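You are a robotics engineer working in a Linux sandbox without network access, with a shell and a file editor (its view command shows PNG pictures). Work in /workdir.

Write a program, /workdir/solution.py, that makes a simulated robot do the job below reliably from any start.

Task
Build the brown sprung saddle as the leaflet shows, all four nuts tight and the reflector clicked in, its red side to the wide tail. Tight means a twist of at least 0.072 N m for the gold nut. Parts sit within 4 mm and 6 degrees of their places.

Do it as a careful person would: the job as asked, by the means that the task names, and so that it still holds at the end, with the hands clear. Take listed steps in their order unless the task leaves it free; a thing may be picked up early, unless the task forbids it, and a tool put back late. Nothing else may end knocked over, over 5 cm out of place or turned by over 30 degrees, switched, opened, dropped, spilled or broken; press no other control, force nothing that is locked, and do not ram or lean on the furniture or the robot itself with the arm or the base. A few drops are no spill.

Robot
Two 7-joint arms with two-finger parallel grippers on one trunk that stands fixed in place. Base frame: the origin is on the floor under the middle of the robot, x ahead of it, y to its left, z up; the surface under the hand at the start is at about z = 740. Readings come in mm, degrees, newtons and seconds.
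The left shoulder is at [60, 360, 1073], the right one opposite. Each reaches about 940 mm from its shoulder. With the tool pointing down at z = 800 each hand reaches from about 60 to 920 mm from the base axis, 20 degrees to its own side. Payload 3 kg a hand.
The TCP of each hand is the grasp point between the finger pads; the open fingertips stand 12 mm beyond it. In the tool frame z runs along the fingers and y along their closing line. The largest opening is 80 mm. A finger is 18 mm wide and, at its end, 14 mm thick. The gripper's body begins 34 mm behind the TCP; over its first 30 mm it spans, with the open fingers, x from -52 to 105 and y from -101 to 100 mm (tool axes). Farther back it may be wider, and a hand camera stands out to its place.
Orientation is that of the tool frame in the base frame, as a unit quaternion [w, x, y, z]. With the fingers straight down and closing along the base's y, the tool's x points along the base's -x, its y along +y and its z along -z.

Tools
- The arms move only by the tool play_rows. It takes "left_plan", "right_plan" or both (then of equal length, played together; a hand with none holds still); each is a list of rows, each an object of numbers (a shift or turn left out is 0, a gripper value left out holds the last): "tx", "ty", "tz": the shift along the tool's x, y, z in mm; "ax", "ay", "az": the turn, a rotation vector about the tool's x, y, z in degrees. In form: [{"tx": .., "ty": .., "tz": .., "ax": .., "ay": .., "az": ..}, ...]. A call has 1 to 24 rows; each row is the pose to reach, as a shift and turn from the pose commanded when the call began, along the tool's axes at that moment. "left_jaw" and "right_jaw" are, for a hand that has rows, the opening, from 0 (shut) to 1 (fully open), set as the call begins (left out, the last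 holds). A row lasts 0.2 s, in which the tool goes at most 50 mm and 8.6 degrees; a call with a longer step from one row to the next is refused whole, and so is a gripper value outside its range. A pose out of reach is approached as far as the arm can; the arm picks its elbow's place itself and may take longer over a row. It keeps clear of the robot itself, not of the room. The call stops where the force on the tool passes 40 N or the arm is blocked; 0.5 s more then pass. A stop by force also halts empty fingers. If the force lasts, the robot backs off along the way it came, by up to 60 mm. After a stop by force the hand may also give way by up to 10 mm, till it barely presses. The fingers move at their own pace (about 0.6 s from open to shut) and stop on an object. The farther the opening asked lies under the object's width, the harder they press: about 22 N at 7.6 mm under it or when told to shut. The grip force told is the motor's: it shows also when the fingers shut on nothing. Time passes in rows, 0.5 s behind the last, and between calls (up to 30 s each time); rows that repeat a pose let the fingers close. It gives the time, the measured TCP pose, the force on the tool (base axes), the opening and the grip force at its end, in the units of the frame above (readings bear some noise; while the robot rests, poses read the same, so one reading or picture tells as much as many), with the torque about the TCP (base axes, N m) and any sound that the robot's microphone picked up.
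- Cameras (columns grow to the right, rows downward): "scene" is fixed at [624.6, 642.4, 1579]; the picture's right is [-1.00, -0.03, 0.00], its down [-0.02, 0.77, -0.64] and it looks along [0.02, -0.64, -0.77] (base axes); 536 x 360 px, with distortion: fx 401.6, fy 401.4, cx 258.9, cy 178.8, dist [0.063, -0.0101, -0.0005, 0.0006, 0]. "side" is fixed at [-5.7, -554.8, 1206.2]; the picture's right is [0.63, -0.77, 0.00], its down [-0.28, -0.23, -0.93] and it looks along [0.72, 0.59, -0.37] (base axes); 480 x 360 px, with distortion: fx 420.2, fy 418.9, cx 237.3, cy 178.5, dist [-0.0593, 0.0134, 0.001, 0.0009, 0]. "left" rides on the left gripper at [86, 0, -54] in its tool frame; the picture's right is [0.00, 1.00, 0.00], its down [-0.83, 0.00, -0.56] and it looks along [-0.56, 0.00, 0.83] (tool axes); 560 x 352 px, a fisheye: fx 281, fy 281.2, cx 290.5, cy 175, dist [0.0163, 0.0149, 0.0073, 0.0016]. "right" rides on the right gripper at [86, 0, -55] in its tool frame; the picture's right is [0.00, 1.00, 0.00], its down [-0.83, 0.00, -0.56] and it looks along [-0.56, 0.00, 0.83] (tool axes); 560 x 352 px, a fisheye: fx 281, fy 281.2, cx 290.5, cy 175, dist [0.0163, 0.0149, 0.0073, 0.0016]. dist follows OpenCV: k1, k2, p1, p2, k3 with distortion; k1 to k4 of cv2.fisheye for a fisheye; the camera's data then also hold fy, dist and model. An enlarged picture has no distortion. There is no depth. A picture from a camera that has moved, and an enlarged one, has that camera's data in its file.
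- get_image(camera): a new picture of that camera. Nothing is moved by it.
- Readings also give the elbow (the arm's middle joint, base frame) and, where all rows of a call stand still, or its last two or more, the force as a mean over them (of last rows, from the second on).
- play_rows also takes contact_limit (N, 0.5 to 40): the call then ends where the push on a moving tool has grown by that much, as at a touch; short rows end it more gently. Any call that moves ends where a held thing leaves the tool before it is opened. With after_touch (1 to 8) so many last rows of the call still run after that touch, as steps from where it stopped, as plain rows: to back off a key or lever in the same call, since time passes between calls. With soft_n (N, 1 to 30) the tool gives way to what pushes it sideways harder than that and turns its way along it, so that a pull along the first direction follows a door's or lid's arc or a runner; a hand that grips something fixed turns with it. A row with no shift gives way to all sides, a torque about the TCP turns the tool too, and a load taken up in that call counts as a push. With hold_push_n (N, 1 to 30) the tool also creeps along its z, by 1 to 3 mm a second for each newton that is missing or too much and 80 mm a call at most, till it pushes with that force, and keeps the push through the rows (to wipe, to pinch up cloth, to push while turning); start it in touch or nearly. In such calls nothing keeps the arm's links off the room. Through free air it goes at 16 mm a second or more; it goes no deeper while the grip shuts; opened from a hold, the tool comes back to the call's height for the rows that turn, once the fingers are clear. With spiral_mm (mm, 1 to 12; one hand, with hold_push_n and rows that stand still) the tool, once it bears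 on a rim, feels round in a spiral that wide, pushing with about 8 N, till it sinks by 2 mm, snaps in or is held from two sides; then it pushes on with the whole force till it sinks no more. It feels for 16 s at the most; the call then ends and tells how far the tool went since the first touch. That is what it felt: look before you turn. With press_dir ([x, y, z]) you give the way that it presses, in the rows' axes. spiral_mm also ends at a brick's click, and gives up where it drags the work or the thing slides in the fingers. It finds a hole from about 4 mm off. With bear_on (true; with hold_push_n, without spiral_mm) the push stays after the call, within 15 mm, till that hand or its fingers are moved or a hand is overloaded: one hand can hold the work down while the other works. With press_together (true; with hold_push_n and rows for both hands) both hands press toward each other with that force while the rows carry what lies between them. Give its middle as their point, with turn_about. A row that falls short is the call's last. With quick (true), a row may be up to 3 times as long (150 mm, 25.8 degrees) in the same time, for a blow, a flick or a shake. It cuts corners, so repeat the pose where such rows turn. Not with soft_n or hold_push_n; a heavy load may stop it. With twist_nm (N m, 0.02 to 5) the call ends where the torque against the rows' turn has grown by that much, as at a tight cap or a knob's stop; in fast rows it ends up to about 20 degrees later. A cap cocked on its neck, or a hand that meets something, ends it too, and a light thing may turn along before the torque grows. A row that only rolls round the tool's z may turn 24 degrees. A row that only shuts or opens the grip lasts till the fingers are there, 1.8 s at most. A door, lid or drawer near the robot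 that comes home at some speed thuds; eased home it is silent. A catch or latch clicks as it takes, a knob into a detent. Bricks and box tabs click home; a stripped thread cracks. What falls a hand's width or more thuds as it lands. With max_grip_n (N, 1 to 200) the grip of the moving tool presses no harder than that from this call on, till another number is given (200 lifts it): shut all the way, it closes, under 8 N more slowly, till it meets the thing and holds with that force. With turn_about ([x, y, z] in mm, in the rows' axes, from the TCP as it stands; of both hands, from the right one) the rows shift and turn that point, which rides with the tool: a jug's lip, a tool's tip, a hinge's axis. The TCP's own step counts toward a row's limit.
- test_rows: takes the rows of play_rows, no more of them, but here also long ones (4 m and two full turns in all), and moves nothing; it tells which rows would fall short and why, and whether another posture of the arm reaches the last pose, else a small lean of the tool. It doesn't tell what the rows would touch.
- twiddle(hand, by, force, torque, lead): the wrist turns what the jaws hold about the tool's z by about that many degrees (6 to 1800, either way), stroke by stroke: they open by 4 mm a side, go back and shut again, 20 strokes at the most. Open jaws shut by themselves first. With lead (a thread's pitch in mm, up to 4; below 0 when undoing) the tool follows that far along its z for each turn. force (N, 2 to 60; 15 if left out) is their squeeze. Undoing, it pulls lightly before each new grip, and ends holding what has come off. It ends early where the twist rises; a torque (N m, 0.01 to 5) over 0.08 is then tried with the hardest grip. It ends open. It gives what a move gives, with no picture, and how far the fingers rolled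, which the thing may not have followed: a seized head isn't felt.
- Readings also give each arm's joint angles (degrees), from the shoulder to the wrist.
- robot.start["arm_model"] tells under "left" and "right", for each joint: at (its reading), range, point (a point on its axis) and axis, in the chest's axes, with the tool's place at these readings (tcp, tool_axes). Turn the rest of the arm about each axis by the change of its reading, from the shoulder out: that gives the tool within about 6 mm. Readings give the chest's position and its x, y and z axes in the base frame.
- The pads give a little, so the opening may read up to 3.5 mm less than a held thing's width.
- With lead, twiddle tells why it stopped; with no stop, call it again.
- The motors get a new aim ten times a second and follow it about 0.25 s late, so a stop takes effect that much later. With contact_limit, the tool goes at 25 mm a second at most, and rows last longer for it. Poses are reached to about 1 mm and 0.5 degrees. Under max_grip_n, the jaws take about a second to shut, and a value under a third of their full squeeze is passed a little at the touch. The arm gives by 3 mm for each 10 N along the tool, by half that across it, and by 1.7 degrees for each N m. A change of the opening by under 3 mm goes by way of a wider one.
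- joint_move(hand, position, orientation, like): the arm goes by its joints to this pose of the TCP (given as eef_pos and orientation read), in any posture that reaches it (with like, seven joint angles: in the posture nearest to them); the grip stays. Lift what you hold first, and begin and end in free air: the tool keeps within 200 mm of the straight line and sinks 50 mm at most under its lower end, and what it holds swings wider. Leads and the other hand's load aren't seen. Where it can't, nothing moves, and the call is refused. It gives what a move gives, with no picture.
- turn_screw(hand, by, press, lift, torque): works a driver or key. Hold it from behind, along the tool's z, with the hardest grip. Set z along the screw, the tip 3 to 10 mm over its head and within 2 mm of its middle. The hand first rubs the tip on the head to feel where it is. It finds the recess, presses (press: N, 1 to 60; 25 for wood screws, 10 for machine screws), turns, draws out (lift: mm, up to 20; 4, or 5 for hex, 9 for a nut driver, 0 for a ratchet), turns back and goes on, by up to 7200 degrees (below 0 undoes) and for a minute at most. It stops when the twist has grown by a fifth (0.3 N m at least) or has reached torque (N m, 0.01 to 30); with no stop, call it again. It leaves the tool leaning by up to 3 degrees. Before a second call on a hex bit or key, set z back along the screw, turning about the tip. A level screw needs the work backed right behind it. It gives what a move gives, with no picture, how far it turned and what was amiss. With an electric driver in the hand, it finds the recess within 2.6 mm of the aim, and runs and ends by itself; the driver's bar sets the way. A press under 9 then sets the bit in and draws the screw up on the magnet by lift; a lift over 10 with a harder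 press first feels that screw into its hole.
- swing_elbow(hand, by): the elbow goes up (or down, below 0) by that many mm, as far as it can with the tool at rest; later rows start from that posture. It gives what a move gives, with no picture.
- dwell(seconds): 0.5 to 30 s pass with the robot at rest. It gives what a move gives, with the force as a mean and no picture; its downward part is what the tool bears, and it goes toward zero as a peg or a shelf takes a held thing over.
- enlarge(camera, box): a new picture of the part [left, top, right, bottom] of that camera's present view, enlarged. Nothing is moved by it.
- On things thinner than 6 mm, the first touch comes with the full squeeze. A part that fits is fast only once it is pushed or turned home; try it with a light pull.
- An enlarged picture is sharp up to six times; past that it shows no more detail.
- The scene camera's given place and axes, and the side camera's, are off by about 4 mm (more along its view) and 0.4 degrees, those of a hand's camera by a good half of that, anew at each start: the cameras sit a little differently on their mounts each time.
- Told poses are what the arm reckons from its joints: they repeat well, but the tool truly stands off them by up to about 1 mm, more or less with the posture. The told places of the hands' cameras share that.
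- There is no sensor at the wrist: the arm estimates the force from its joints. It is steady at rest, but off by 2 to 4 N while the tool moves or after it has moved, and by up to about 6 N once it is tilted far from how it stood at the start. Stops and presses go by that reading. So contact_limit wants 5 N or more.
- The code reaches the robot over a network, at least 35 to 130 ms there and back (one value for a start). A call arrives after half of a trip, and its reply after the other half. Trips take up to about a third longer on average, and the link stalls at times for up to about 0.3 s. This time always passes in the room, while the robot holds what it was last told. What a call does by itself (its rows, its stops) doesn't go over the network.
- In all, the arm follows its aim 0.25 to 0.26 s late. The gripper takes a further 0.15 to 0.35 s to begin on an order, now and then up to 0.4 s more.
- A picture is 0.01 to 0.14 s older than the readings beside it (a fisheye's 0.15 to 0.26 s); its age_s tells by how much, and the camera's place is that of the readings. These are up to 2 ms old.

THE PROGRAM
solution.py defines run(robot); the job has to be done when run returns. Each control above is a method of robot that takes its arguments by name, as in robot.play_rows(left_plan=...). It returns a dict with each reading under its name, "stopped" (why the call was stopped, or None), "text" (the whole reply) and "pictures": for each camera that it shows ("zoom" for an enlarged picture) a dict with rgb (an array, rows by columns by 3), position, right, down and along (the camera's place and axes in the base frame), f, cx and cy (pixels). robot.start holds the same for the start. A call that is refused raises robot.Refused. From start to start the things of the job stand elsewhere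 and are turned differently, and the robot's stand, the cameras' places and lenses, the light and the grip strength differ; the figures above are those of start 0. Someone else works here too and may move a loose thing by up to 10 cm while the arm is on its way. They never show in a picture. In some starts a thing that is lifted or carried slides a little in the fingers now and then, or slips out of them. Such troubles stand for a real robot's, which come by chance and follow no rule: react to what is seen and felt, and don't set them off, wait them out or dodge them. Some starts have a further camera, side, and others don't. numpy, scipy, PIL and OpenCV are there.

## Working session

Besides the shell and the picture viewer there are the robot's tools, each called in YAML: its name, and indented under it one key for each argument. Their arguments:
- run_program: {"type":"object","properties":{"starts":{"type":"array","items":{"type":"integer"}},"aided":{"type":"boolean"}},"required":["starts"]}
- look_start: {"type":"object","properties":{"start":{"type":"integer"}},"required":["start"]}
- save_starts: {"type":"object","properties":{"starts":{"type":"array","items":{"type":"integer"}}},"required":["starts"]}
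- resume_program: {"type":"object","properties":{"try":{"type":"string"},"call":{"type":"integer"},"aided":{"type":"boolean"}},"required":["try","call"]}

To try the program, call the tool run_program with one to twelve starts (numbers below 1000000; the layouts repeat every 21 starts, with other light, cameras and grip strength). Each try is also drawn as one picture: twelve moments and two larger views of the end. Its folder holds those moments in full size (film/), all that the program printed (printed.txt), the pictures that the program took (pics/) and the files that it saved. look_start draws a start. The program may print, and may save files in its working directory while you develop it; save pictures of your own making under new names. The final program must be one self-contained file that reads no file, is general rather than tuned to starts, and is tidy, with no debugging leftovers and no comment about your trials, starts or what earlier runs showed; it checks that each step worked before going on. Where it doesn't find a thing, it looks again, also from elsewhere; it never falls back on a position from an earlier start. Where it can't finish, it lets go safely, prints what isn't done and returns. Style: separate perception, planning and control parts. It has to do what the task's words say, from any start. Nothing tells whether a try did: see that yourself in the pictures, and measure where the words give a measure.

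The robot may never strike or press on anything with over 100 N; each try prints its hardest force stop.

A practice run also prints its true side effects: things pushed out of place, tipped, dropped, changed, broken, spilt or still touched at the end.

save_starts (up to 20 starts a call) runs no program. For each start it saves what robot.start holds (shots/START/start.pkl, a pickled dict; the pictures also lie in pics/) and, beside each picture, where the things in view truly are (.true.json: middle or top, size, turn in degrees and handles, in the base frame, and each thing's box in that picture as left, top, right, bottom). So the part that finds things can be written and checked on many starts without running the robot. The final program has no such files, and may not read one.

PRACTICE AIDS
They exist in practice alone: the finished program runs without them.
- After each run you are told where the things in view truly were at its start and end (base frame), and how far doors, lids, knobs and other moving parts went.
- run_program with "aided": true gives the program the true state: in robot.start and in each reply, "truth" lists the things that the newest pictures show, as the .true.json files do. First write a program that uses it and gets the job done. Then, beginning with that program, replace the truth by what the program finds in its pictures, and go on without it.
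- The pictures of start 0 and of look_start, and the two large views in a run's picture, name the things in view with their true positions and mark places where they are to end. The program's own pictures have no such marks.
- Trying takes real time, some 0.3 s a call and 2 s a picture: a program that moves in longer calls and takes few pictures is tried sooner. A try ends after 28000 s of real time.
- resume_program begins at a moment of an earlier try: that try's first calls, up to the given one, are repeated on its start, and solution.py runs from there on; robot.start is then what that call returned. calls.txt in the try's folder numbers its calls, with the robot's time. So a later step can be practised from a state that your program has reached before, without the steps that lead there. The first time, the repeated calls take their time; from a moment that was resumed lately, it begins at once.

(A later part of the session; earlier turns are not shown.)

```bash
cd /workdir; cat src/44_job.py
```

```text
class Builder(Crew):
    """Carries the leaflet's steps out."""

    def install(self, kind, seat):
        """Gets a part of this kind onto its seat, trying anew when something goes wrong; tells whether it did."""
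        for _ in range(8):
            try:
                self.recover()
                part = self.scene.on(kind, seat) or self.bring(kind, seat)
                if kind is NUT:
                    self.tighten(part)
                return True
            except (Trouble, self.robot.Refused) as trouble:
                print(f"{kind.name}: {trouble}")
                if isinstance(trouble, Slip):
                    self.scene.loose.append(self.scene.fallen(trouble.part))
        return False

    def recover(self):
        """Leaves both hands empty and clear of everything."""
        for arm in self.arms:
            self.withdraw(arm)
            if arm.held:
                self.put_down(arm, spare_places(self.scene, arm.held.kind, self.scene.relief()))

    def bring(self, kind, seat):
        for _ in range(3):
            part, pick = self.choose(kind, seat)
            self.pick_up(part, pick)
            if pick.spare is None:
                return self.set_on(pick.arm, seat)
            self.put_down(pick.arm, [pick.spare])
        raise Trouble("no grip suits its seat")

    def choose(self, kind, seat):
        """A loose part of this kind that has just been seen closely, and the way to pick it up."""
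        scene, first_survey, stuck = self.scene, self.surveys, []
        for _ in range(16):
            least = kind.sure if self.surveys < first_survey + 2 else kind.doubtful
            lead, arm = self.likeliest(kind, seat, least, stuck)
            if lead is not None:
                seen = [part for part in self.inspect(lead, arm) if part.kind is kind and part.support > least]
                for part in sorted(seen, key=lambda part: -part.support):
                    pick = plan_pick(self.arms, scene, part, seat, self.shunned)
                    if pick:
                        return part, pick
                stuck += [part for part in seen if not self.drag(part)]
            elif self.surveys < first_survey + 3:
                self.survey()
            else:
                break
        scene.decoys.clear()
        raise Trouble("none is to be found where a hand can take it")

    def likeliest(self, kind, seat, least, stuck):
        """The loose part that is most worth a close look in the search for a kind, and the arm that might take it."""
        leads = [(2 * NEVER, None, None)]
        for part in self.scene.loose:
            if part.kind is kind and (part.support > least or not part.close) and part not in stuck:
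                pick = plan_pick(self.arms, self.scene, part, seat, self.shunned)
                doubt = 20 * (part.support > 0 and not self.scene.is_credible(part)) - 40 * (part.support or kind.sure)
                leads.append((min(pick.cost if pick else NEVER, 12) + doubt, part, pick and pick.arm))
            elif part.kind.look == kind.look and not part.close and self.scene.has_too_many(part.kind):
                leads.append((NEVER + part.support, part, None))
        return min(leads, key=lambda lead: lead[0])[1:]

    def drag(self, part):
        """Slides a part toward a place where it can be gripped; tells whether there was a way to try that."""
        scene, drag = self.scene, plan_drag(self.arms, self.scene, part, self.shunned)
        if drag is None:
            return False
        arm = drag.arm
        self.shunned.append(drag.tool)
        self.travel(arm, arm.reach.pulled_in(aloft(arm, drag.tool, scene.relief())), drag.opening, rest=4)
        arm.follow([raised(drag.tool, arm.aim[2, 3] - drag.tool[2, 3])])
        start = raised(drag.tool, 4 * drag.hooked)
        if arm.ease(start) or arm.ease(start):
            if drag.hooked:
                arm.ease(raised(drag.tool, -5), 7)
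                start = raised(drag.tool, min(arm.at[2, 3] - drag.tool[2, 3] - 1.5, 0))
            arm.play([start] + arm.reach.path(start, shifted(start, drag.shift), 5), contact_limit=25)
            part.at = shifted(part.at, (arm.at - start)[:3, 3] * (0.8, 0.8, 0))
        part.support, part.close = 0.0, False
        self.withdraw(arm)
        return True

    def pick_up(self, part, pick):
        arm, kind, scene = pick.arm, part.kind, self.scene
        self.travel(arm, arm.reach.pulled_in(aloft(arm, pick.tool, scene.relief())), WIDEST, rest=2)
        view = arm.look(around(pick.at[:3, 3], kind.radius + 15))
        now = fit_part(kind, pick.at, [view], scene.screens(part), (1.5, 1.5, 0.3), 1, 1.5)
        if now.support < min(0.7 * part.support, 1.4 * kind.doubtful):
            part.support, part.close = 0.0, False
            self.shunned.append(pick.tool)
            raise Trouble("it is not to be seen where it was")
        tool = shifted(pick.tool, np.clip((now.at - pick.at)[:3, 3], -2, 2))
        arm.play([raised(tool, arm.aim[2, 3] - tool[2, 3])], pick.opening)
        if not arm.ease(tool):
            arm.ease(tool)
        if arm.at[2, 3] > tool[2, 3] + 2:
            self.shunned.append(tool)
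            raise Trouble("the fingers met something on their way down")
        arm.set_jaws(0)
        if not gripped(arm.width, pick.width, 1 + pick.excess):
            arm.set_jaws(pick.opening)
            self.shunned.append(tool)
            raise Trouble("the fingers did not close on it as they should")
        scene.loose.remove(part)
        arm.held, arm.span = Part(kind, inverse(pick.grip)), pick.width
        self.withdraw(arm)

    def let_go(self, arm):
        """Takes the push off the held part, opens the fingers and lifts them away; returns where the part was left."""
        at, arm.held = arm.at @ arm.held.at, None
        arm.play([raised(arm.aim, max(0.0, arm.at[2, 3] - arm.aim[2, 3]))], arm.width + GAPE - 1)
        return at

    def put_down(self, arm, places):
        """Sets the held part down at the first of the places that suits, or else as it is held."""
        kind, relief = arm.held.kind, self.scene.relief()
        turns = ((place, plan_setting(arm, place, relief, any_turn)) for any_turn in (kind.turns, True) for place in places)
        place = next((place @ turn for place, turn in turns if turn is not None), None)
        if place is None:
            place = pose(places[0][:3, 3] if places else self.scene.fallen(Part(kind, arm.aim)).at[:3, 3],
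                         (arm.aim @ arm.held.at)[:3, :3])
        tool = place @ inverse(arm.held.at)
        self.travel(arm, aloft(arm, tool, relief))
        if not arm.ease(raised(tool, -4)):
            arm.ease(raised(tool, -4))
        self.scene.loose.append(Part(kind, self.let_go(arm)))
        self.withdraw(arm)

    def line_up(self, arm, seat):
        """Looks at the held part and its seat together; returns the tool's pose that brings the one onto the other."""
        scene, kind = self.scene, arm.held.kind
        for _ in range(3):
            turn = plan_setting(arm, scene.saddle @ seat, scene.relief_for(seat), kind.turns, FIRST_STROKE if kind is NUT else 0)
            if turn is None:
                break
            planned = scene.saddle @ seat @ turn @ inverse(arm.held.at)
            views = self.views_over(arm, planned, kind.entry + CRUISE, carry(scene.saddle, kind.landmarks(seat)))
            arm.held = fit_held(arm.held, [arm.own(view) for view in views])
            fit = fit_saddle(scene, views)
            if fit.support > 0.25:
                scene.saddle = fit.at
            tool = seating_pose(arm.held, planned, scene.saddle @ seat)
            if (fit.support > 0.25 and arm.held.support > kind.doubtful and distance(tool, planned) < 6
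                    and twist_between(tool, planned) < 6):
                return tool
        raise Trouble("it cannot be lined up with its seat")

    def set_on(self, arm, seat):
        """Lowers the held part onto its seat and leaves it there."""
        scene, kind = self.scene, arm.held.kind
        goal = pose((*seat[:2, 3], THREAD_START)) if kind is NUT else seat
        for _ in range(4):
            tool = self.line_up(arm, goal)
            arm.follow([raised(tool, arm.aim[2, 3] - tool[2, 3])])
            if self.lower(arm, tool):
                break
            arm.ease(raised(arm.aim, tool[2, 3] + kind.entry + 3 - arm.aim[2, 3]), 20)
            self.withdraw(arm)
        else:
            raise Trouble("it does not go down onto its seat")
        if kind is NUT:
            return self.start_thread(arm, goal)
        clicked, part = kind.clicks and "snap" in arm.heard, Part(kind, inverse(scene.saddle) @ self.let_go(arm))
        scene.fitted.append(part)
        self.withdraw(arm)
        if not clicked:
            self.confirm(arm, part, seat)
        part.at = seat
        return part

    @staticmethod
    def lower(arm, tool):
        """Presses the held part down to where the tool's pose puts it; tells whether it came there."""
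        kind = arm.held.kind
        for force in kind.presses:
            arm.ease(raised(tool, -kind.overshoot), force)
            if "snap" in arm.heard if kind.clicks else arm.at[2, 3] - tool[2, 3] < kind.slack:
                return True
        return arm.at[2, 3] - tool[2, 3] < kind.slack

    def confirm(self, arm, part, seat):
        """Makes sure that a part which has been let go sits on its seat."""
        scene, kind = self.scene, part.kind
        place = scene.saddle @ part.at
        place[2, 3] = (scene.saddle @ seat)[2, 3]
        arm.follow([arm.aim], WIDEST)
        view = arm.look(around(place[:3, 3], kind.radius + 15))
        seen = fit_part(kind, place, [view], scene.screens(part), (1, 1, 1.5), 1.5, 3)
        if not is_seated(seen, scene.saddle @ seat):
            views = self.views_of(place[:3, 3], kind.radius + 40, arm)
            scene.saddle = fit_saddle(scene, views).at
            seen = fit_placed(kind, place, views, scene.screens(part), range(0, int(kind.entry) + 1, 7))
        if not is_seated(seen, scene.saddle @ seat):
            scene.fitted.remove(part)
            scene.loose.append(seen if seen.support > kind.doubtful else scene.fallen(seen))
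            raise Trouble("it does not sit on its seat")

    def start_thread(self, arm, goal):
        """Gives the held nut, which touches its stud, a first stroke and lets go of it."""
        scene = self.scene
        axis = arm.aim @ arm.held.at
        turn = spin(heading((inverse(scene.saddle) @ axis)[:3, 0]))
        arm.play([raised(arm.aim, -0.7)])
        turned = arm.screw(pose(axis[:3, 3]), FIRST_STROKE, 8, PITCH)
        nut = Part(NUT, goal @ turn @ screwed(turned), arm.held.support)
        self.let_go(arm)
        scene.fitted.append(nut)
        self.withdraw(arm)
        return nut

    def tighten(self, nut):
        """Runs a nut down its stud until a fresh grip can hardly turn it any more."""
        scene = self.scene
        for _ in range(20):
            strokes = plan_strokes(self.arms, scene, nut, self.shunned)
            if strokes is None:
                raise Trouble("no hand can turn it")
            arm, place = strokes.arm, scene.saddle @ nut.at
            views = self.views_over(arm, place @ strokes.grip, 0, [place[:3, 3]])
            seen = fit_placed(NUT, place, views, scene.screens(nut))
            if seen.support < 0.8 * NUT.doubtful:
                scene.fitted.remove(nut)
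                scene.loose.append(scene.fallen(seen))
                raise Trouble("it has not stayed on its stud")
            off = (seen.at - place)[:3, 3]
            scene.saddle = shifted(scene.saddle, off * (1, 1, 0))
            nut.at = pose(nut.at[:3, 3] + UP * off[2] * (abs(off[2]) > 1.2)) @ spin(heading((inverse(scene.saddle) @ seen.at)[:3, 0]))
            turned, stopped = self.run_strokes(nut, strokes, pose(seen.at[:3, 3]) @ spin(heading(seen.at[:3, 0])))
            if stopped and turned < 20:
                if nut.at[2, 3] < NUT_SEAT + 1.2:
                    return
                self.shunned.append(place @ strokes.grip)
        raise Trouble("it does not come tight")

    def run_strokes(self, nut, strokes, axis):
        """One run of strokes on a nut; tells how far it turned, and whether its twist stopped the hand."""
        arm, start, turned, stopped = strokes.arm, axis @ strokes.grip, 0.0, False
        brisk = 18 if strokes.upright else 8
        arm.follow([raised(start, arm.aim[2, 3] - start[2, 3])], NUT_GAPE + 2)
        if arm.ease(start) or arm.ease(start):
            while not stopped and turned < strokes.total:
                if turned and arm.screw(axis, -strokes.sweep, brisk, opening=NUT_GAPE) != -strokes.sweep:
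                    break
                arm.set_jaws(0)
                if not gripped(arm.width, NUT.widths[0]):
                    break
                left = nut.at[2, 3] - NUT_SEAT
                step, twist = (4, 0.2) if left < 0.1 else (7.5, 0.2) if left < 0.9 else (brisk, 0.35)
                got = arm.screw(axis, strokes.sweep, step, PITCH, twist_nm=twist)
                nut.at = nut.at @ screwed(got)
                turned, stopped = turned + got, got < strokes.sweep
            arm.set_jaws(NUT_GAPE)
        if not turned and not stopped:
            self.shunned.append(start)
        self.withdraw(arm)
        return turned, stopped

    def finish(self):
        """Lets go of whatever is still held, and takes both hands clear."""
        for step in [self.recover] * (self.scene is not None) + [functools.partial(self.park, arm) for arm in self.arms]:
            try:
                step()
            except (Trouble, self.robot.Refused) as trouble:
                print(f"clearing the hands: {trouble}")


def run(robot):
    builder = Builder(robot)
    steps = [(kind, seat) for kind in KINDS for seat in kind.seats]
    try:
        builder.find_work()
        while steps and builder.install(*steps[0]):
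            steps.pop(0)
    except (Trouble, robot.Refused) as trouble:
        print(trouble)
    builder.finish()
    print("Not done: " + ", ".join(kind.name for kind, _ in steps) if steps else "The saddle is built.")
```

```bash
cd /workdir; cat src/00_head.py src/10_model.py src/12_things.py
```

```text
"""Builds the sprung saddle: springs, caps, rail frame, nuts and reflector, in the leaflet's order.

The file has four parts: the shapes of the things, perception, planning and control.
Lengths are in mm and angles in degrees; poses are 4 x 4 matrices in the robot's base frame.
"""
import copy
import functools
import itertools

import cv2
import numpy as np
from scipy.spatial import ConvexHull
from scipy.spatial.transform import Rotation

UP = np.array([0.0, 0.0, 1.0])
DOWN = np.diag([-1.0, 1.0, -1.0, 1.0])  # a tool that points down and closes along y


def unit(v):
    v = np.asarray(v, float)
    return v / np.maximum(np.linalg.norm(v, axis=-1, keepdims=True), 1e-9)


def pose(at=(0, 0, 0), turn=(0, 0, 0)):
    """The pose at a place, turned by a rotation vector or a rotation matrix."""
    T = np.eye(4)
    T[:3, :3] = turn if np.ndim(turn) == 2 else Rotation.from_rotvec(turn, degrees=True).as_matrix()
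    T[:3, 3] = at
    return T


def spin(degrees):
    return pose(turn=(0, 0, degrees))


def tipped(degrees):
    return pose(turn=(0, degrees, 0))


def inverse(T):
    return np.linalg.inv(T)


def carry(T, points):
    """Points given in the frame T, expressed in T's parent frame."""
    return np.asarray(points, float) @ T[:3, :3].T + T[:3, 3]


def shifted(T, by):
    return pose(by) @ T


def rotvec(T):
    return Rotation.from_matrix(T[:3, :3]).as_rotvec(degrees=True)


def angle(a, b):
    return float(np.degrees(np.arccos(np.clip(unit(a) @ unit(b), -1, 1))))


def heading(v):
    return float(np.degrees(np.arctan2(v[1], v[0])))


def wrapped(degrees, period=360.0):
    return (degrees + period / 2) % period - period / 2


def distance(A, B):
    return float(np.linalg.norm(A[:3, 3] - B[:3, 3]))


def twist_between(A, B):
    return float(np.linalg.norm(rotvec(inverse(A) @ B)))


def swing(a, b):
    """The smallest turn that brings direction a onto direction b."""
    axis = np.cross(a, b)
    if np.linalg.norm(axis) < 1e-9:
        axis = np.cross(a, [0.6, 0.8, 0.1])
    return pose(turn=unit(axis) * angle(a, b))


# ======================================================================================================================
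# Shapes: what the things look like, as edges that a camera can find
# ======================================================================================================================

ANY, YELLOW, DARK, RED, BRIGHT, SHINY = range(6)  # how a thing looks, and so what lies on the inner side of its edges


def ring(radius, z, sides=32, centre=(0, 0), phase=0.0):
    a = np.radians(phase) + np.arange(sides) * 2 * np.pi / sides
    return np.c_[centre[0] + radius * np.cos(a), centre[1] + radius * np.sin(a), np.full(sides, float(z))]


def lathe(profile, sides=32, centre=(0, 0)):
    """The corners of a turned body, from (radius, height) pairs."""
    return np.vstack([ring(r, z, sides, centre) for r, z in profile])


def block(xs, ys, zs):
    return np.array(list(itertools.product(xs, ys, zs)), float)


def around(centre, radius):
    """Points on a ball."""
    return centre + radius * unit([p for p in itertools.product((-1, 0, 1), repeat=3) if any(p)])


def along(a, b, spacing):
    n = max(1, int(round(np.linalg.norm(b - a) / spacing)))
    return a + np.outer((np.arange(n) + 0.5) / n, b - a)


def faces_of(corners):
    """The distinct face planes of the corners' convex hull, as outward normal and offset."""
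    return np.unique(np.round(ConvexHull(corners).equations, 5), axis=0)


def behind_faces(planes, points, eye, slack=0.15):
    """Which points are hidden from the eye by the convex body with these face planes."""
    start = points @ planes[:, :3].T + planes[:, 3] + slack
    rate = (eye - points) @ planes[:, :3].T
    t = -start / np.where(np.abs(rate) < 1e-9, 1e-9, rate)
    enter = np.where(rate < 0, t, 0).max(1)
    leave = np.where(rate >= 0, t, 1).min(1)
    return np.maximum(enter, 0) < np.minimum(leave, 1)


def off_segment(points, a, b):
    """How far each point lies from the segment between a and b."""
    share = np.clip((points - a) @ (b - a) / ((b - a) @ (b - a)), 0, 1)
    return np.linalg.norm(points - a - np.outer(share, b - a), axis=1)


class Shape:
    """A thing made of convex bodies, lines drawn on them and round wires."""

    def __init__(self, spacing):
        self.spacing = spacing
        self.edges = np.empty((0, 14))  # point, tangent, the two faces' normals, kind as outline, kind as crease
        self.wires = np.empty((0, 8))  # point, tangent, radius, kind
        self.bodies = []  # the face planes and the corners of each

    def _add(self, a, b, n1, n2, outline, crease):
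        points = along(a, b, self.spacing)
        rest = np.r_[unit(b - a), n1, n2, outline, crease]
        self.edges = np.vstack([self.edges, np.c_[points, np.tile(rest, (len(points), 1))]])

    def body(self, corners, outline=-1, crease=-1, keep=None):
        """Adds a convex body, with edges of the given kinds (-1 for none) wherever keep accepts their middle."""
        hull = ConvexHull(corners)
        self.bodies.append((faces_of(corners), corners))
        for i, (simplex, neighbours) in enumerate(zip(hull.simplices, hull.neighbors)):
            for k, j in enumerate(neighbours):
                n1, n2 = hull.equations[i, :3], hull.equations[j, :3]
                a, b = corners[np.delete(simplex, k)]
                if j > i and n1 @ n2 < 0.99999 and max(outline, crease) >= 0 and (keep is None or keep((a + b) / 2)):
                    self._add(a, b, n1, n2, outline, crease if n1 @ n2 < 0.82 else -1)
        return self

    def line(self, points, facing, kind=ANY, closed=True):
        """Adds a line on a face; seen from that face's side, the inner side lies to the left of its run."""
        points = np.asarray(points, float)
        for a, b in list(zip(points, np.roll(points, -1, 0)))[:None if closed else -1]:
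            outward = 0.01 * unit(np.cross(b - a, facing))
            self._add(a, b, facing + outward, facing + outward, -1, kind)
        return self

    def wire(self, points, radius, kind=ANY):
        for a, b in zip(points[:-1], points[1:]):
            middles = along(np.asarray(a, float), np.asarray(b, float), self.spacing)
            rest = np.r_[unit(np.subtract(b, a)), radius, kind]
            self.wires = np.vstack([self.wires, np.c_[middles, np.tile(rest, (len(middles), 1))]])
        return self

    def corners(self):
        return np.vstack([corners for _, corners in self.bodies] + [self.wires[:, :3]])

    def before_dark(self):
        """The same shape for a background that may be darker than its dark edges."""
        shape = copy.deepcopy(self)
        for kinds in (shape.edges[:, 12:], shape.wires[:, 7:]):
            kinds[kinds == DARK] = ANY
        return shape

    def balls(self):
        """The middle and radius of a ball round each body."""
        middles = [corners.mean(0) for _, corners in self.bodies]
        radii = [np.linalg.norm(corners - m, axis=1).max() for (_, corners), m in zip(self.bodies, middles)]
        return np.reshape(middles, (-1, 3)), np.array(radii)

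    def hides(self, points, eye):
        """Which points this shape hides from the eye; all in the shape's own frame."""
        hidden = np.zeros(len(points), bool)
        if not len(points):
            return hidden
        middle = points.mean(0)
        spread = np.linalg.norm(points - middle, axis=1).max()
        for k in np.flatnonzero(off_segment(self.balls[0], middle, eye) < self.balls[1] + spread):
            hidden |= behind_faces(self.bodies[k][0], points, eye)
        wires = self.wires[off_segment(self.wires[:, :3], middle, eye) < self.wires[:, 6] + spread]
        if len(wires):
            rays, centres = unit(points - eye), wires[:, :3] - eye
            depth = rays @ centres.T
            miss = (centres ** 2).sum(1) - depth ** 2
            nearer = depth < np.linalg.norm(points - eye, axis=1)[:, None] - wires[:, 6]
            hidden |= (nearer & (miss < (0.9 * wires[:, 6]) ** 2)).any(1)
        return hidden

    def contour(self, eye):
        """The edges seen from the eye: points, tangents, outward normals across the line of sight, and kinds."""
        E, W = self.edges, self.wires
        sight = eye - E[:, :3]
        front1, front2 = (E[:, 6:9] * sight).sum(1) > 0, (E[:, 9:12] * sight).sum(1) > 0
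        kinds = np.where(front1 != front2, E[:, 12], np.where(front1, E[:, 13], -1))
        E, sight, kinds = E[kinds >= 0], sight[kinds >= 0], kinds[kinds >= 0]
        normals = unit(np.cross(E[:, 3:6], sight))
        mean = E[:, 6:9] + E[:, 9:12]
        drawn = (E[:, 6:9] == E[:, 9:12]).all(1, keepdims=True)
        outward = np.where(drawn, np.cross(E[:, 3:6], sight), mean)
        normals *= np.sign((normals * outward).sum(1))[:, None]
        W = np.vstack([W, W * [1, 1, 1, -1, -1, -1, 1, 1]])
        across = unit(np.cross(W[:, 3:6], eye - W[:, :3]))
        points = np.vstack([E[:, :3], W[:, :3] + across * W[:, 6:7]])
        tangents, normals = np.vstack([E[:, 3:6], W[:, 3:6]]), np.vstack([normals, across])
        kinds = np.r_[kinds, W[:, 7]].astype(int)
        seen = ~self.hides(points, eye)
        return points[seen], tangents[seen], normals[seen], kinds[seen]


# The saddle's frame lies on its white floor, with x toward the nose; the board's frame coincides with it at the start.
TABLE_TOP = 740.0  # in the base frame
TABLE, BOARD, STUD_TOP, SOCKET = -90.0, -78.0, 67.0, -108.0
STUDS = [(-60.0, 55.0), (-60.0, -55.0), (58.0, 33.0), (58.0, -33.0)]
PITCH, THREAD_START, NUT_SEAT = 1.25, 70.6, 63.0  # a nut's middle when it meets its stud, and when it is home
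BOARD_SLAB = block((-160, 160), (-360, 360), (TABLE, BOARD))
HALF_OUTLINE = [(-145, 12), (-138, 42), (-120, 72), (-100, 90), (-60, 109), (-25, 115), (10, 110), (50, 96), (100, 72),
                (130, 52), (141, 34), (143, 12)]
OUTLINE = np.array([(x, -y, 0.0) for x, y in HALF_OUTLINE] + [(x, y, 0.0) for x, y in HALF_OUTLINE[::-1]])


def shell_shape(rim_kind=-1):
    """The saddle's body with its brown rim."""
    rim = OUTLINE - 10.5 * unit(np.cross(np.roll(OUTLINE, -1, 0) - np.roll(OUTLINE, 1, 0), UP))
    layers = [OUTLINE * share + z * UP for share, z in ((0.97, -2), (1.0, -18), (0.88, -50), (0.55, -75))]
    return Shape(6).body(np.vstack(layers)).wire(np.vstack([rim, rim[:1]]), 10.5, rim_kind)


def studs_shape():
    """What stands on the saddle's floor: the four studs on their bosses, and the reflector's socket."""
    shape = Shape(1.5)
    for stud, boss in zip(STUDS, (15.4, 15.4, 11.15, 11.15)):
        shape.body(lathe([(4, 8), (4, STUD_TOP - 1.6), (3, STUD_TOP)], 16, stud), ANY, keep=lambda m: m[2] > 9)
        shape.body(lathe([(boss, 0), (boss, 4.1), (boss - 2.7, 8)], 24, stud), ANY, ANY, keep=lambda m: m[2] > 4)
    shape.body(block((SOCKET - 7.2, SOCKET + 7.2), (-16.3, 16.3), (0, 10)), ANY, ANY, keep=lambda m: m[2] > 9)
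    return shape.line(block((SOCKET - 4.35, SOCKET + 4.35), (-13.3, 13.3), (10,))[[0, 2, 3, 1]], UP, DARK)


def posts_shape():
    """The dark posts of the jig that holds the saddle."""
    shape = Shape(6)
    for (x, y), side in itertools.product(((-115, 90), (65, 104)), (1, -1)):
        shape.body(lathe([(8, BOARD), (8, -16)], 12, (x, side * y)))
    return shape


def board_shape():
    """The work board with its jig posts, pegs and rests."""
    shape = posts_shape().body(BOARD_SLAB)
    for x0, x1 in ((3, 34), (123, 150)):
        shape.body(block((x0, x1), (165, 326), (BOARD, BOARD + 9)))
    for peg in ((-41, 186), (-41, 260), (-50, -185), (-50, -250)):
        shape.body(lathe([(8, BOARD), (8, BOARD + 6)], 12, peg))
    for post in itertools.product((10, 62), (-190, -245)):
        shape.body(lathe([(5, BOARD), (5, BOARD + 12)], 12, post))
    return shape.body(block((115, 134), (-233, -197), (BOARD, BOARD + 9)))


def leaflet_shape():
    """The leaflet on its stand; the frame lies on the table under the middle of its lower edge."""
    sheet = np.array([(0, 211, 9), (0, -211, 9), (150, -211, 269), (150, 211, 269)], float)
    stand = np.vstack([sheet + (0.5, 0, 0), sheet * (1, 1, 0) + (0.5, 0, 0)])
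    return Shape(12).body(stand).line(sheet, unit((-260, 0, 150)), BRIGHT)


def spring_shape(radius):
    turns = np.linspace(-2.5, 2.5, 141)
    heights = np.interp(turns, [-2.5, -1.73, 1.73, 2.5], [-21.4, -18.4, 18.4, 21.4])
    angles = 2 * np.pi * (turns + 2.5)
    return Shape(4).wire(np.c_[radius * np.cos(angles), radius * np.sin(angles), heights], 2.25)


def cap_shape(radius, spigot):
    shape = Shape(1.5).body(lathe([(radius, -1.4), (radius, 5.1), (radius - 0.9, 6)]), YELLOW, ANY)
    shape.body(lathe([(spigot, -6), (spigot, -1.4)]), ANY, ANY, keep=lambda m: m[2] < -2)
    return shape.line(ring(4.5, 6, 20), UP).line(ring(4.5, -6, 20)[::-1], -UP)


def nut_shape():
    """The flanged nut, with a pair of flats facing along y."""
    shape = Shape(0.8).body(lathe([(8.7, -4), (8.7, -3.33), (6.5, -2.2)], 24), YELLOW)
    shape.body(np.vstack([ring(13.1 / np.sqrt(3), z, 6) for z in (-3.5, 3.6)]), YELLOW, ANY)
    return shape.line(ring(4.2, 3.6, 20), UP).line(ring(4.2, -4, 20)[::-1], -UP)


def rail_shape():
    shape = Shape(2.0).wire([(59, -21, 0), (59, 21, 0)], 2.8, DARK)
    for side in (1, -1):
        for eye in ((-59, 55 * side), (59, 33 * side)):
            loop = ring(8.2, 0, 20, eye)
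            shape.wire(np.vstack([loop, loop[:1]]), 2.8, DARK)
        for run in ([(-62.5, 43.5, 0), (-69.8, 20, 0), (-69.8, 0, 0)],
                    [(-51.1, 46, 0.4), (-43.5, 37.2, 0.9), (-26.8, 21.4, 11.7), (28.3, 21.4, 11.7), (43.1, 24, 0.8)]):
            shape.wire(np.array(run) * (1, side, 1), 2.8, DARK)
    return shape


def reflector_shape():
    """The reflector, tab down, with its red side toward -x."""
    shape = Shape(1.2).body(np.vstack([around(c, 2.5) for c in block((-2.7, 2.7), (-25.3, 25.3), (-5.4, 17.5))]), DARK)
    tab = [block((-3.3, 3.3), (-12.6, 12.6), (-18.8, -7.9)), block((-2.1, 2.1), (-11.4, 11.4), (-20,))]
    shape.body(np.vstack(tab), DARK)
    return shape.line(block((-6,), (25.7, -25.7), (-6.6, 18))[[0, 2, 3, 1]], np.array([-1.0, 0, 0]), RED)


SHELL, RIM, STUDS_SHAPE = shell_shape(), shell_shape(RED), studs_shape()
JIG_POSTS, WORK_BOARD, LEAFLET = posts_shape(), board_shape(), leaflet_shape()

# The hand, in the tool's frame.
FINGERTIP, WIDEST = 12.0, 80.0
FINGERS_BOX, SURVEY_BOX = (140, 220, 440, 352), (100, 0, 480, 270)  # parts of the hand camera's picture
MOUNT = pose((85.7, 0, -54.6), np.array([[0, -0.8268, -0.5625], [1, 0, 0], [0, -0.5625, 0.8268]]))
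PALM = [np.vstack([block((-17, 17), (-103, 103), (-34,)), block((-32, 32), (-103, 103), (-110,))]),
        np.vstack([block((-52, -27), (-16, 16), (z,)) for z in (-42, -82)]),
        np.vstack([block((72, 108), (-13, 13), (-43,)), block((25, 108), (-13, 13), (-100,))])]


def finger_blocks(inner, outer):
    """The space that a finger sweeps between two openings, as the pad's and the shank's eight corners."""
    near, far = inner / 2, outer / 2
    return (np.vstack([block((-9, 9), (near, far + 14), (z,)) for z in (FINGERTIP, -7)]),
            np.vstack([block((-10, 10), (near + 4, far + 19), (-7,)), block((-11, 11), (near + 8, far + 27), (-38,))]))


@functools.lru_cache(maxsize=None)
def hand_shape(opening):
    """What the hand hides from its own camera."""
    shape = Shape(5).body(PALM[0] + (3, 0, 1))
    for side, corners in itertools.product((1, -1), finger_blocks(opening, opening)):
        shape.body(np.vstack([corners + c for c in block((-1, 1.5), (-0.5, 2), (-1.5, 1))]) * (1, side, 1))
    return shape


def pads_shape(opening):
    """The dark pads' outline as the camera sees it, about the camera's place."""
    shape = Shape(0.5)
    runs = [((10.07, 1.5, 8.81), (10.07, 7.5, 8.81)), ((10.19, 8.13, 6.51), (10.86, 8.03, -6.55)),
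            ((10.89, 6.69, -6.81), (-5.84, 6.72, -6.77)), ((-5.84, 6.2, -6.77), (-5.84, 1.0, -6.77))]
    for side, run in itertools.product((1, -1), runs):
        ends = (np.array(run) + (0, opening / 2, 0)) * (1, side, 1) - MOUNT[:3, 3]
        shape.line(ends[::-side], np.array([0.6, 0, -0.8]), DARK, closed=False)
    return shape


def grip_pose(turn, lean, height, past=0.0, aside=0.0):
    """The tool's pose in a part's frame: it closes across the part's axis, its tips reaching past that height on it."""
    if past == 0:  # a leaning pad's low corner is kept from sinking far
        aside = np.clip(aside + lean / 8, -5, 5)
    return spin(turn) @ pose((0, 0, height), (0, lean, 0)) @ DOWN @ pose((aside, 0, past - FINGERTIP))


def grips(width, turns, leans, holds, lean_cost=0.1):
    """The ways to grip a part, as (pose, width, cost); a hold is (height, past, aside, cost)."""
    holds = [(grip_pose(0, lean, *hold), cost + min(abs(lean), 45) * lean_cost)
             for lean, (*hold, cost) in itertools.product(leans, holds)]
    return [(spin(turn) @ grip, width, cost) for turn in turns for grip, cost in holds]


def both_ways(*angles):
    return (0, *angles, *(-a for a in angles))


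class Kind:
    """A sort of loose part: how it looks, how it comes to rest, how it is gripped and where it belongs."""

    turns = None  # for a part that may sit at any turn about its axis: at how many turns its grips are listed
    wobble, whirl = 6, 0  # how far, in tilt and in turn, it may lie off a guess
    echoes = [pose()]  # small moves after which many of its edges lie on edges again
    faintest, doubtful, sure = 0.2, 0.25, 0.45  # the least score on a chart and support to count; a close view's good support
    false_peaks, runner_up = 5, 0.5  # how many other things may outscore it on a chart; the share of the best score worth trying
    skews = ()  # turns of the hand against a grip that the closing fingers take out by turning the part
    steepest = 0.28  # how far from level the fingers may close on it, as a sine
    stands = (0,)  # in which of its rests it may be put down for a new grip
    presses, overshoot, slack = (12, 12), 2.5, 2.5  # the forces that seat it, how far to aim below, how high it may stay
    clicks = False  # whether it is heard to come home

    def __init__(self, name, shape, radius, rests, holds, seats, bulk=None):
        self.name, self.shape, self.bulk, self.radius = name, shape, bulk or shape, radius
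        self.rests = [pose((0, 0, height), turn) for turn, height in rests]
        self.grips, self.widths, self.costs = (np.array(column) for column in zip(*holds))
        self.seats = [pose(seat) for seat in seats]

    def variants(self, rest):
        """Moves of the part that leave its top view much as it is, but not its edges."""
        return [pose()]

    def aliases(self, at):
        """The poses that stand for the same lie of the part."""
        return [at]

    def support(self, fit):
        """How well a fit of its shape shows that the part is there."""
        return fit.support * min(1.0, len(fit.weights) / 40)

    def landmarks(self, seat):
        """The places on the saddle that a view must take in for lining the part up with its seat."""
        return [(*seat[:2, 3], STUD_TOP - 6)]


class Spring(Kind):
    look, entry, turns, whirl, faintest, doubtful = SHINY, STUD_TOP, 36, 15, 0.1, 0.35
    echoes = [pose((0, 0, rise), (0, 0, turn)) for rise in both_ways(4.5) for turn in both_ways(45)]
    skews, stands, slack = [(roll, 0, 0) for roll in both_ways(8, 15)[1:]], (0, 1), 3.5

    def __init__(self, name, radius, studs):
        holds = grips(2 * radius, range(0, 360, 10), both_ways(10, 20, 30, 38, 45, 52, 64, 77, 90),
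                      [(13, 9.5, 0, 0), (2, 6, 0, 1), (16, 6, 0, 2)])
        super().__init__(name, spring_shape(radius - 2.45), radius, [((0, 0, 0), 23), ((0, 90, 0), radius)], holds,
                         [(x, y, 23) for x, y in studs], Shape(5).body(lathe([(radius, -23), (radius, 23)], 16)))

    def variants(self, rest):
        return [spin(turn) for turn in range(0, 360, 90)]

    def aliases(self, at):
        return sorted([at, at @ pose(turn=(180, 0, 0))], key=lambda T: -T[2, 2])

    def landmarks(self, seat):
        return super().landmarks(seat) + [(*seat[:2, 3], 8)]


class Cap(Kind):
    look, entry, turns, wobble, faintest = YELLOW, 26, 36, 18, 0.25
    steepest, slack = 0.45, 8.0  # far down its stud it may be let go, if the pads meet the spring first
    echoes = [pose((0, 0, 2.3), (0, 0, turn)) @ tipped(flip + tilt) @ pose((0, 0, -2.3)) for flip in (0, 180)
              for turn, tilt in [(0, 0)] + [(turn, 20) for turn in range(0, 360, 90)]]

    def __init__(self, name, radius, spigot, studs):
        holds = [(height, 0, aside, cost + abs(aside) / 4) for height, cost in ((-1.2, 0), (1, 1.5)) for aside in both_ways(4)]
        super().__init__(name, cap_shape(radius, spigot), radius, [((0, 0, 0), 6), ((0, 180, 0), 6)],
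                         grips(2 * radius, range(0, 360, 10), both_ways(7, 14, 21, 28, 35, 42), holds),
                         [(x, y, 47) for x, y in studs])


class Rail(Kind):
    look, entry, wobble, whirl, runner_up = DARK, 14, 2, 5, 0.85

    def __init__(self):
        super().__init__("rail frame", rail_shape(), 70, [((0, 0, 0), 3), ((180, 0, 0), 14)],
                         grips(48.6, (0, 180), both_ways(10, 20, 30), [(11.7, 14, 0, 0), (11.7, 8, 0, 1)]), [(-1, 0, 56)])

    def landmarks(self, seat):
        return [(*stud, STUD_TOP - 6) for stud in STUDS]


class Nut(Kind):
    look, entry, turns, wobble, whirl, faintest, sure = YELLOW, 8, 24, 3, 15, 0.08, 0.4
    echoes = [spin(turn) @ tipped(flip) for turn in (0, 20, 40) for flip in (0, 180)]
    presses, overshoot, slack = (8, 8), 5.0, 2.0

    def __init__(self):
        holds = []
        for turn in range(0, 360, 15):
            off_flats = abs(wrapped(turn, 60))
            width, cost = 13.0 * np.cos(np.radians(30 - off_flats)) / np.cos(np.radians(30)), 7 * (off_flats > 0)
            holds += grips(width, [turn], both_ways(7, 14, 21, 28, 35, 42), [(-1.5, 0, 0, cost), (0.5, 0, 0, cost + 4)], 0.25)
        super().__init__("nut", nut_shape(), 8.7, [((0, 0, 0), 4), ((0, 180, 0), 4)], holds, [(x, y, NUT_SEAT) for x, y in STUDS])

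    def variants(self, rest):
        return [spin(0), spin(30)]


class Reflector(Kind):
    look, entry, whirl, sure, false_peaks, runner_up = DARK, 10, 12, 0.5, 10, 0.0
    echoes = [pose((x, y, z)) for x, y, z in np.vstack([np.zeros(3), 4 * np.eye(3), -4 * np.eye(3)])]
    skews, stands = [(roll, 0, yaw) for roll in both_ways(8, 15, 21, 26, 31) for yaw in both_ways(14, 22, 30)][1:], (0, 1)
    presses, overshoot, slack, clicks = (18, 24), 9.0, 1.5, True

    def __init__(self):
        leans = both_ways(10, 20, 30, 38, 45, 52)
        shallow = [(height, past, aside, cost) for height, past, cost in ((8, 1, 1.5), (13, 3, 3)) for aside in (5, -5)]
        holds = (grips(55.6, (0, 180), leans, [(9, 9, 0, 0), (13, 5, 0, 1.5)] + shallow)
                 + grips(55.6, (0, 180), both_ways(64, 77, 90, 103, 116, 128)[1:], [(6, 2.5, 0, 0)] + shallow[:2])
                 + grips(11.5, (90, 270), leans, [(9, 9, 0, 3), (14, 5, 0, 4)])
                 + [(shifted(grip, (0, end, 0)), width, cost) for end in (-26, 26)
                    for grip, width, cost in grips(11.5, (90, 270), both_ways(*range(5, 46, 5)), [(15, 2, 0, 7)])])
        super().__init__("reflector", reflector_shape(), 22, [((0, 0, 0), 20), ((0, 90, 0), 5.5), ((0, -90, 0), 6)], holds,
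                         [(SOCKET, 0, 20)])
        self.steepest = np.minimum(0.55, 15.6 / self.widths)

    def variants(self, rest):
        """Seen aslant, or with its shadow beside it, a standing reflector charts like a lying one."""
        upright = [inverse(self.rests[rest]) @ self.rests[0] @ pose((x, 0, 0), (0, 0, turn))
                   for x in both_ways(8) for turn in (0, 180)]
        return upright * (rest < 2) + [pose(turn=(turn, 0, 0)) for turn in (0, 180)] * (rest > 0)

    def support(self, fit):
        """Any straight dark edge bears its long sides out, so its ends have to show as well."""
        return min(fit.support, 1.1 * fit.support_facing(fit.at[:3, 1]))

    def landmarks(self, seat):
        return [(SOCKET, -9, 10), (SOCKET, 9, 10)]


WIDE_SPRING, SLIM_SPRING = Spring("wide spring", 21.4, STUDS[:2]), Spring("slim spring", 17.0, STUDS[2:])
LARGE_CAP, SMALL_CAP = Cap("large cap", 21.4, 14.0, STUDS[:2]), Cap("small cap", 17.0, 10.2, STUDS[2:])
RAIL, NUT, REFLECTOR = Rail(), Nut(), Reflector()
KINDS = [WIDE_SPRING, SLIM_SPRING, LARGE_CAP, SMALL_CAP, RAIL, NUT, REFLECTOR]  # in the leaflet's order
```

```bash
cd /workdir; cat src/20_view.py src/24_scene.py
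```

```text
# ======================================================================================================================
# Perception
# ======================================================================================================================

class Lens:
    """A camera at one place: maps between points and pixels."""

    def __init__(self, frame, picture):
        self.frame = frame  # its axes are right, down and along
        self.eye = frame[:3, 3]
        self.f = np.array([picture["f"], picture.get("fy", picture["f"])])
        self.centre = np.array([picture["cx"], picture["cy"]]) - 0.5
        self.model, self.dist = picture.get("model"), picture.get("dist")
        self.size = np.array(picture["rgb"].shape[1::-1])

    def pixels(self, points):
        local = (np.atleast_2d(points) - self.eye) @ self.frame[:3, :3]
        k = self.dist
        if self.model == "fisheye":
            r = np.maximum(np.hypot(local[:, 0], local[:, 1]), 1e-9)
            a = np.arctan2(r, local[:, 2])
            flat = local[:, :2] * (a * np.polyval([k[3], k[2], k[1], k[0], 1], a * a) / r)[:, None]
        else:
            flat = local[:, :2] / np.maximum(local[:, 2:], 1e-3)
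            if self.model is not None:
                r2 = np.minimum((flat ** 2).sum(1, keepdims=True), 2.0)
                flat = flat * (1 + k[0] * r2 + k[1] * r2 ** 2)
        return flat * self.f + self.centre

    def covers(self, pixels, margin=2):
        return ((pixels >= margin) & (pixels <= self.size - 1 - margin)).all(-1)


class View(Lens):
    """A picture with its camera, and with the shapes that are known to stand in the way."""

    def __init__(self, frame, picture, screens=()):
        super().__init__(frame, picture)
        self.picture, self.rgb, self.screens = picture, picture["rgb"], list(screens)
        self._blurred = {}

    def moved(self, T):
        """The same view, told in another frame."""
        view = View(T @ self.frame, self.picture, [(shape, T @ at) for shape, at in self.screens])
        view._blurred = self._blurred
        return view

    def sees(self, points, screens=()):
        seen = self.covers(self.pixels(points))
        for shape, at in self.screens + list(screens):
            back = inverse(at)
            seen[seen] = ~shape.hides(carry(back, points[seen]), carry(back, self.eye))
        return seen

    def sample(self, pixels, blur):
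        """The colours at a two-dimensional array of pixels."""
        blur = round(2 ** (round(2 * np.log2(blur)) / 2), 2)
        if blur not in self._blurred:
            self._blurred[blur] = cv2.GaussianBlur(self.rgb.astype(np.float32), (0, 0), blur)
        return cv2.remap(self._blurred[blur], pixels.astype(np.float32), None, cv2.INTER_LINEAR,
                         borderMode=cv2.BORDER_REPLICATE)


def yellowness(rgb):
    warm = np.minimum(rgb[..., 0], rgb[..., 1])
    return (warm - rgb[..., 2]) / (warm + rgb[..., 2] + 20.0)


def redness(rgb):
    cool = np.maximum(rgb[..., 1], rgb[..., 2])
    return (rgb[..., 0] - cool) / (rgb[..., 0] + cool + 20.0)


class EdgeScan:
    """The edges that one view shows along short lines across a shape's contour."""

    HALF = 20  # samples to each side

    def __init__(self, shape, at, view, reach, screens):
        points, tangents, normals, kinds = shape.contour(carry(inverse(at), view.eye))
        points, tangents, normals = carry(at, points), tangents @ at[:3, :3].T, normals @ at[:3, :3].T
        seen = view.sees(points, screens) if len(points) else np.zeros(0, bool)
        points, tangents, normals, kinds = points[seen], tangents[seen], normals[seen], kinds[seen]
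        self.count = len(points)
        if not self.count:
            return
        self.pixels = pixels = view.pixels(points)
        run = unit(view.pixels(points + 0.1 * tangents) - pixels)
        out = (view.pixels(points + 0.1 * normals) - pixels) / 0.1
        across = run[:, ::-1] * [1, -1]
        scale = (across * out).sum(1)
        self.across = across = across * np.sign(scale)[:, None]
        self.scale = np.maximum(np.abs(scale), 1e-3)
        self.step = max(reach * np.median(self.scale) / self.HALF, 0.6)
        self.slopes = np.c_[normals, np.radians(np.cross(points - at[:3, 3], normals))]  # mm outward per mm or degree
        self.strength, self.offset = self._edges(view, pixels, run, across, kinds, shape.spacing)

    def _edges(self, view, pixels, run, across, kinds, spacing):
        """For each sample of each line: how clear an edge peaks there, and its exact offset in mm."""
        steps = np.arange(-self.HALF - 2, self.HALF + 3)
        lines = pixels[:, None] + across[:, None] * (steps * self.step)[:, None]
        blur = max(0.7 * self.step, 0.8)
        aside = run[:, None] * np.clip(0.35 * spacing * np.median(self.scale), 1.0, 4.0)
        strips = [view.sample(lines + k * aside, blur) for k in (-1, 0, 1)]
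        rgb = sum(strips) / 3
        gain = 1.25 * np.hypot(blur, 1.0) / self.step

        def rise(values):
            return (values[:, 2:] - values[:, :-2]) * gain

        light = rise(np.log(rgb + 15))
        askew = np.abs(np.log((strips[2] + 15) / (strips[0] + 15))[:, 1:-1]).mean(2)
        askew *= gain * self.step / np.linalg.norm(aside[0, 0])
        contrast = np.choose(kinds[:, None], [np.sqrt((light ** 2).mean(2)) / 0.07, -rise(yellowness(rgb)) / 0.12,
                                              light.mean(2) / 0.12, -rise(redness(rgb)) / 0.12, -light.mean(2) / 0.07])
        before, here, after = contrast[:, :-2], contrast[:, 1:-1], contrast[:, 2:]
        peak = (here > before) & (here >= after) & (here > 0) & view.covers(lines[:, 2:-2], 0)
        straight = np.where(kinds[:, None] == ANY, 1 / (1 + (askew[:, 1:-1] / (0.07 * np.abs(here) + 1e-6)) ** 4), 1)
        strength = peak * straight * here ** 2 / (1 + here ** 2) * (0.8 + 0.2 * np.minimum(here / 8, 1))
        fine = np.where(peak, 0.5 * (before - after) / np.minimum(before - 2 * here + after, -1e-9), 0)
        return strength, (steps[2:-2] + fine) * self.step / self.scale[:, None]

    def reward(self):
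        """For each sample of each line, how much better than by chance an edge would lie there."""
        spread = np.zeros_like(self.strength)
        for k in range(-3, 4):
            spread = np.maximum(spread, np.roll(np.pad(self.strength, ((0, 0), (3, 3))), k, 1)[:, 3:-3] * np.exp(-k * k / 4))
        return np.pad(spread - spread.mean(1, keepdims=True), ((0, 0), (1, 1)))

    def nearest(self, expected, tolerance):
        """For each line, the offset of the likeliest edge near the expected one, and its weight."""
        width = np.maximum(tolerance, 0.8 / self.scale)[:, None]
        weights = self.strength * np.exp(-0.5 * ((self.offset - expected[:, None]) / width) ** 2)
        best, rows = weights.argmax(1), np.arange(self.count)
        return self.offset[rows, best], weights[rows, best]


class Fit:
    """A pose found for a shape, with the share of its contour that the pictures bear out."""

    def __init__(self, at, weights=np.zeros(1), normals=np.zeros((1, 3))):
        self.at, self.weights, self.normals = at, weights, normals
        self.support = float(weights.mean())

    def support_facing(self, way):
        """The same share for the edges that face most nearly along a way; a few edges count for little."""
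        facing_ = np.abs(self.normals @ way) > 0.7 * np.abs(self.normals @ way).max()
        return self.weights[facing_].sum() / (facing_.sum() + 12)


def nudged(at, delta):
    return pose(at[:3, 3] + delta[:3], pose(turn=delta[3:])[:3, :3] @ at[:3, :3])


def search_shift(scans, freedom, drift):
    """The shift and turn, within about its freedom, that lays the contours best on the scans' edges."""
    random = np.random.default_rng(0)
    reward = np.vstack([scan.reward() for scan in scans]).astype(np.float32)
    slopes = np.vstack([scan.slopes * (scan.scale / scan.step)[:, None] for scan in scans]).astype(np.float32)
    chosen = random.permutation(len(reward))[:400]
    reward, slopes = reward[chosen], slopes[chosen]
    rows = np.arange(len(reward)) * reward.shape[1]
    kept, noise = np.zeros((1, 6)), random.standard_normal((1500, 6)) * freedom
    for _ in range(7):
        tries = np.vstack([kept, kept[random.integers(len(kept), size=len(noise))] + noise])
        index = np.clip(np.rint(tries.astype(np.float32) @ slopes.T) + EdgeScan.HALF + 1, 0, reward.shape[1] - 1)
        gain = reward.ravel()[index.astype(np.int32) + rows].mean(1) - drift(tries)
        kept = tries[np.argsort(-gain)[:25]]
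        noise = random.standard_normal((500, 6)) * np.abs(noise).mean(0) * 0.7
    return kept[0]


def fit_shape(shape, guess, views, freedom, reach, screens=(), tolerance=0.25):
    """Lays a shape on the edges of the views.

    freedom gives how far the guess may be off, along and about the base axes; reach is how far its contour may be off.
    """
    freedom = np.maximum(np.asarray(freedom, float), 1e-4)
    at, first_reach = guess, reach

    def scanned(width):
        return [scan for scan in (EdgeScan(shape, at, view, width, screens) for view in views) if scan.count]

    def strayed():
        return np.r_[at[:3, 3] - guess[:3, 3], rotvec(at @ inverse(guess))]

    while reach > 5 * tolerance:
        scans, so_far = scanned(reach), strayed()
        if not scans:
            return Fit(guess)
        at = nudged(at, search_shift(scans, freedom * (reach / first_reach) ** 0.7,
                                     lambda tries: 0.003 * (((tries + so_far) / freedom) ** 2).sum(1)))
        reach /= 2.2
    for width in (2.5 * tolerance, 1.5 * tolerance, tolerance):
        scans = scanned(6 * tolerance)
        if not scans:
            return Fit(guess)
        slopes, so_far, delta = np.vstack([scan.slopes for scan in scans]), strayed(), np.zeros(6)
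        for _ in range(4):
            offsets, weights = np.hstack([scan.nearest(scan.slopes @ delta, width) for scan in scans])
            weighted = slopes * weights[:, None] / (3 * tolerance) ** 2
            delta = np.linalg.solve(weighted.T @ slopes + np.diag(freedom ** -2.0),
                                    weighted.T @ offsets - so_far / freedom ** 2)
        at = nudged(at, delta)
    return Fit(at, weights, slopes[:, :3])


def disc(radius):
    return cv2.getStructuringElement(cv2.MORPH_ELLIPSE, (2 * radius + 1, 2 * radius + 1))


class Relief:
    """A height map with a cell for each square millimetre."""

    def __init__(self, corner, heights):
        self.corner, self.heights = np.round(corner[:2]), heights.astype(np.float32)
        self._grown = {0: self.heights}

    def with_things(self, things):
        relief = Relief(self.corner, self.heights)
        for shape, at in things:
            for planes, corners in shape.bodies:
                relief._paint_body(planes @ inverse(at), carry(at, corners))
            for centre, radius in zip(carry(at, shape.wires[:, :3]), shape.wires[:, 6]):
                cells, x, y = relief._patch(centre - radius, centre + radius)
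                inside = radius ** 2 - (x - centre[0]) ** 2 - (y - centre[1]) ** 2
                np.maximum(cells, centre[2] + np.sqrt(np.abs(inside)), out=cells, where=inside > 0)
        return relief

    def _patch(self, low, high):
        i0, j0 = np.clip(np.ceil(low[:2] - self.corner).astype(int), 0, self.heights.shape)
        i1, j1 = np.clip(np.floor(high[:2] - self.corner).astype(int) + 1, 0, self.heights.shape)
        return self.heights[i0:i1, j0:j1], self.corner[0] + np.arange(i0, i1)[:, None], self.corner[1] + np.arange(j0, j1)

    def _paint_body(self, planes, corners):
        cells, x, y = self._patch(corners.min(0), corners.max(0))
        top, bottom = np.full(cells.shape, np.inf), np.full(cells.shape, -np.inf)
        for a, b, c, d in planes:
            z = -(a * x + b * y + d) / (c if abs(c) > 1e-4 else 1e-4)
            top, bottom = (np.minimum(top, z), bottom) if c >= -1e-4 else (top, np.maximum(bottom, z))
        np.maximum(cells, top, out=cells, where=top >= bottom, casting="unsafe")

    def under(self, points, within=0):
        """The greatest height within a distance of each point."""
        if within not in self._grown:
            kernel = disc(within) if within < 12 else np.ones((2 * within - 3,) * 2, np.uint8)
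            self._grown[within] = cv2.dilate(self.heights, kernel)
        i, j = (np.clip(np.rint(points[..., k] - self.corner[k]), 0, self.heights.shape[k] - 1).astype(np.int32)
                for k in (0, 1))
        return self._grown[within][i, j]


class Part:
    """A part at a pose, with how well the pictures bear that out."""

    def __init__(self, kind, at, support=1.0):
        self.kind, self.at, self.support = kind, at, support
        self.close = False  # whether it has been seen from close by


class Scene:
    """What is known of the work place."""

    def __init__(self, saddle, leaflet):
        self.board, self.saddle, self.leaflet = saddle, saddle, leaflet
        self.loose = []  # parts in the base frame
        self.fitted = []  # parts in the saddle's frame
        self.decoys = []  # what seemed to be parts from afar, but not from close by
        table = Relief(saddle[:2, 3] - (400, 600), np.full((900, 1200), saddle[2, 3] + TABLE))
        self.ground = table.with_things([(Shape(5).body(BOARD_SLAB), saddle), (SHELL, saddle)])
        self.fixtures = self.ground.with_things([(WORK_BOARD, saddle)])

    def furniture(self):
        return [(WORK_BOARD, self.board), (SHELL, self.saddle)] + [(LEAFLET, self.leaflet)] * (self.leaflet is not None)

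    def is_credible(self, part):
        """Whether a loose part is borne out nearly as well as the best ones of its kind, as many as there can be."""
        best = sorted((other.support for other in self.loose if other.kind is part.kind), reverse=True)[:self.missing(part.kind)]
        return bool(best) and part.support >= 0.75 * best[-1]

    def parts(self, *without):
        return ([(part.kind.bulk, part.at) for part in self.loose if part not in without and self.is_credible(part)]
                + [(part.kind.bulk, self.saddle @ part.at) for part in self.fitted if part not in without])

    def relief(self, *without):
        return self.fixtures.with_things(self.furniture()[2:] + [(STUDS_SHAPE, self.saddle)] + self.parts(*without))

    def relief_for(self, seat):
        """The relief for setting a part on a seat: a cap's own spring is no wider than the cap, and so not in the way."""
        return self.relief(*(part for part in self.fitted if isinstance(part.kind, Spring) and distance(part.at, seat) < 25))

    def screens(self, *without):
        """What may stand between a camera and a part."""
        return self.furniture()[1:] + self.parts(*without)

    def on(self, kind, seat):
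        """The part of this kind that has been put on a seat, or None."""
        return next((part for part in self.fitted if part.kind is kind and distance(part.at, seat) < 15), None)

    def at_place_of(self, part):
        """The loose parts that cannot be where they are thought to be if this one is where it is."""
        return [old for old in self.loose if distance(old.at, part.at) < 0.6 * (old.kind.radius + part.kind.radius)
                and RAIL not in {old.kind} ^ {part.kind}]

    def take_in(self, found):
        """Notes parts that have just been seen, in place of what was thought to lie there."""
        for part in found:
            there = self.at_place_of(part)
            if part.close or not any(old.close and old.support > part.support for old in there):
                part.close |= any(old.close and old.kind is part.kind and old.support > old.kind.sure for old in there)
                self.loose = [old for old in self.loose if old not in there] + [part]

    def fallen(self, part):
        """A guess at where a part has gone that fell from its pose."""
        return Part(part.kind, pose((*part.at[:2, 3], self.ground.under(part.at[:3, 3]))) @ part.kind.rests[0], 0.0)

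    def has_too_many(self, kind):
        return sum(part.kind is kind for part in self.loose) > self.missing(kind)

    def missing(self, kind):
        """How many of a kind are not on the saddle yet."""
        return len(kind.seats) - sum(part.kind is kind for part in self.fitted)
```

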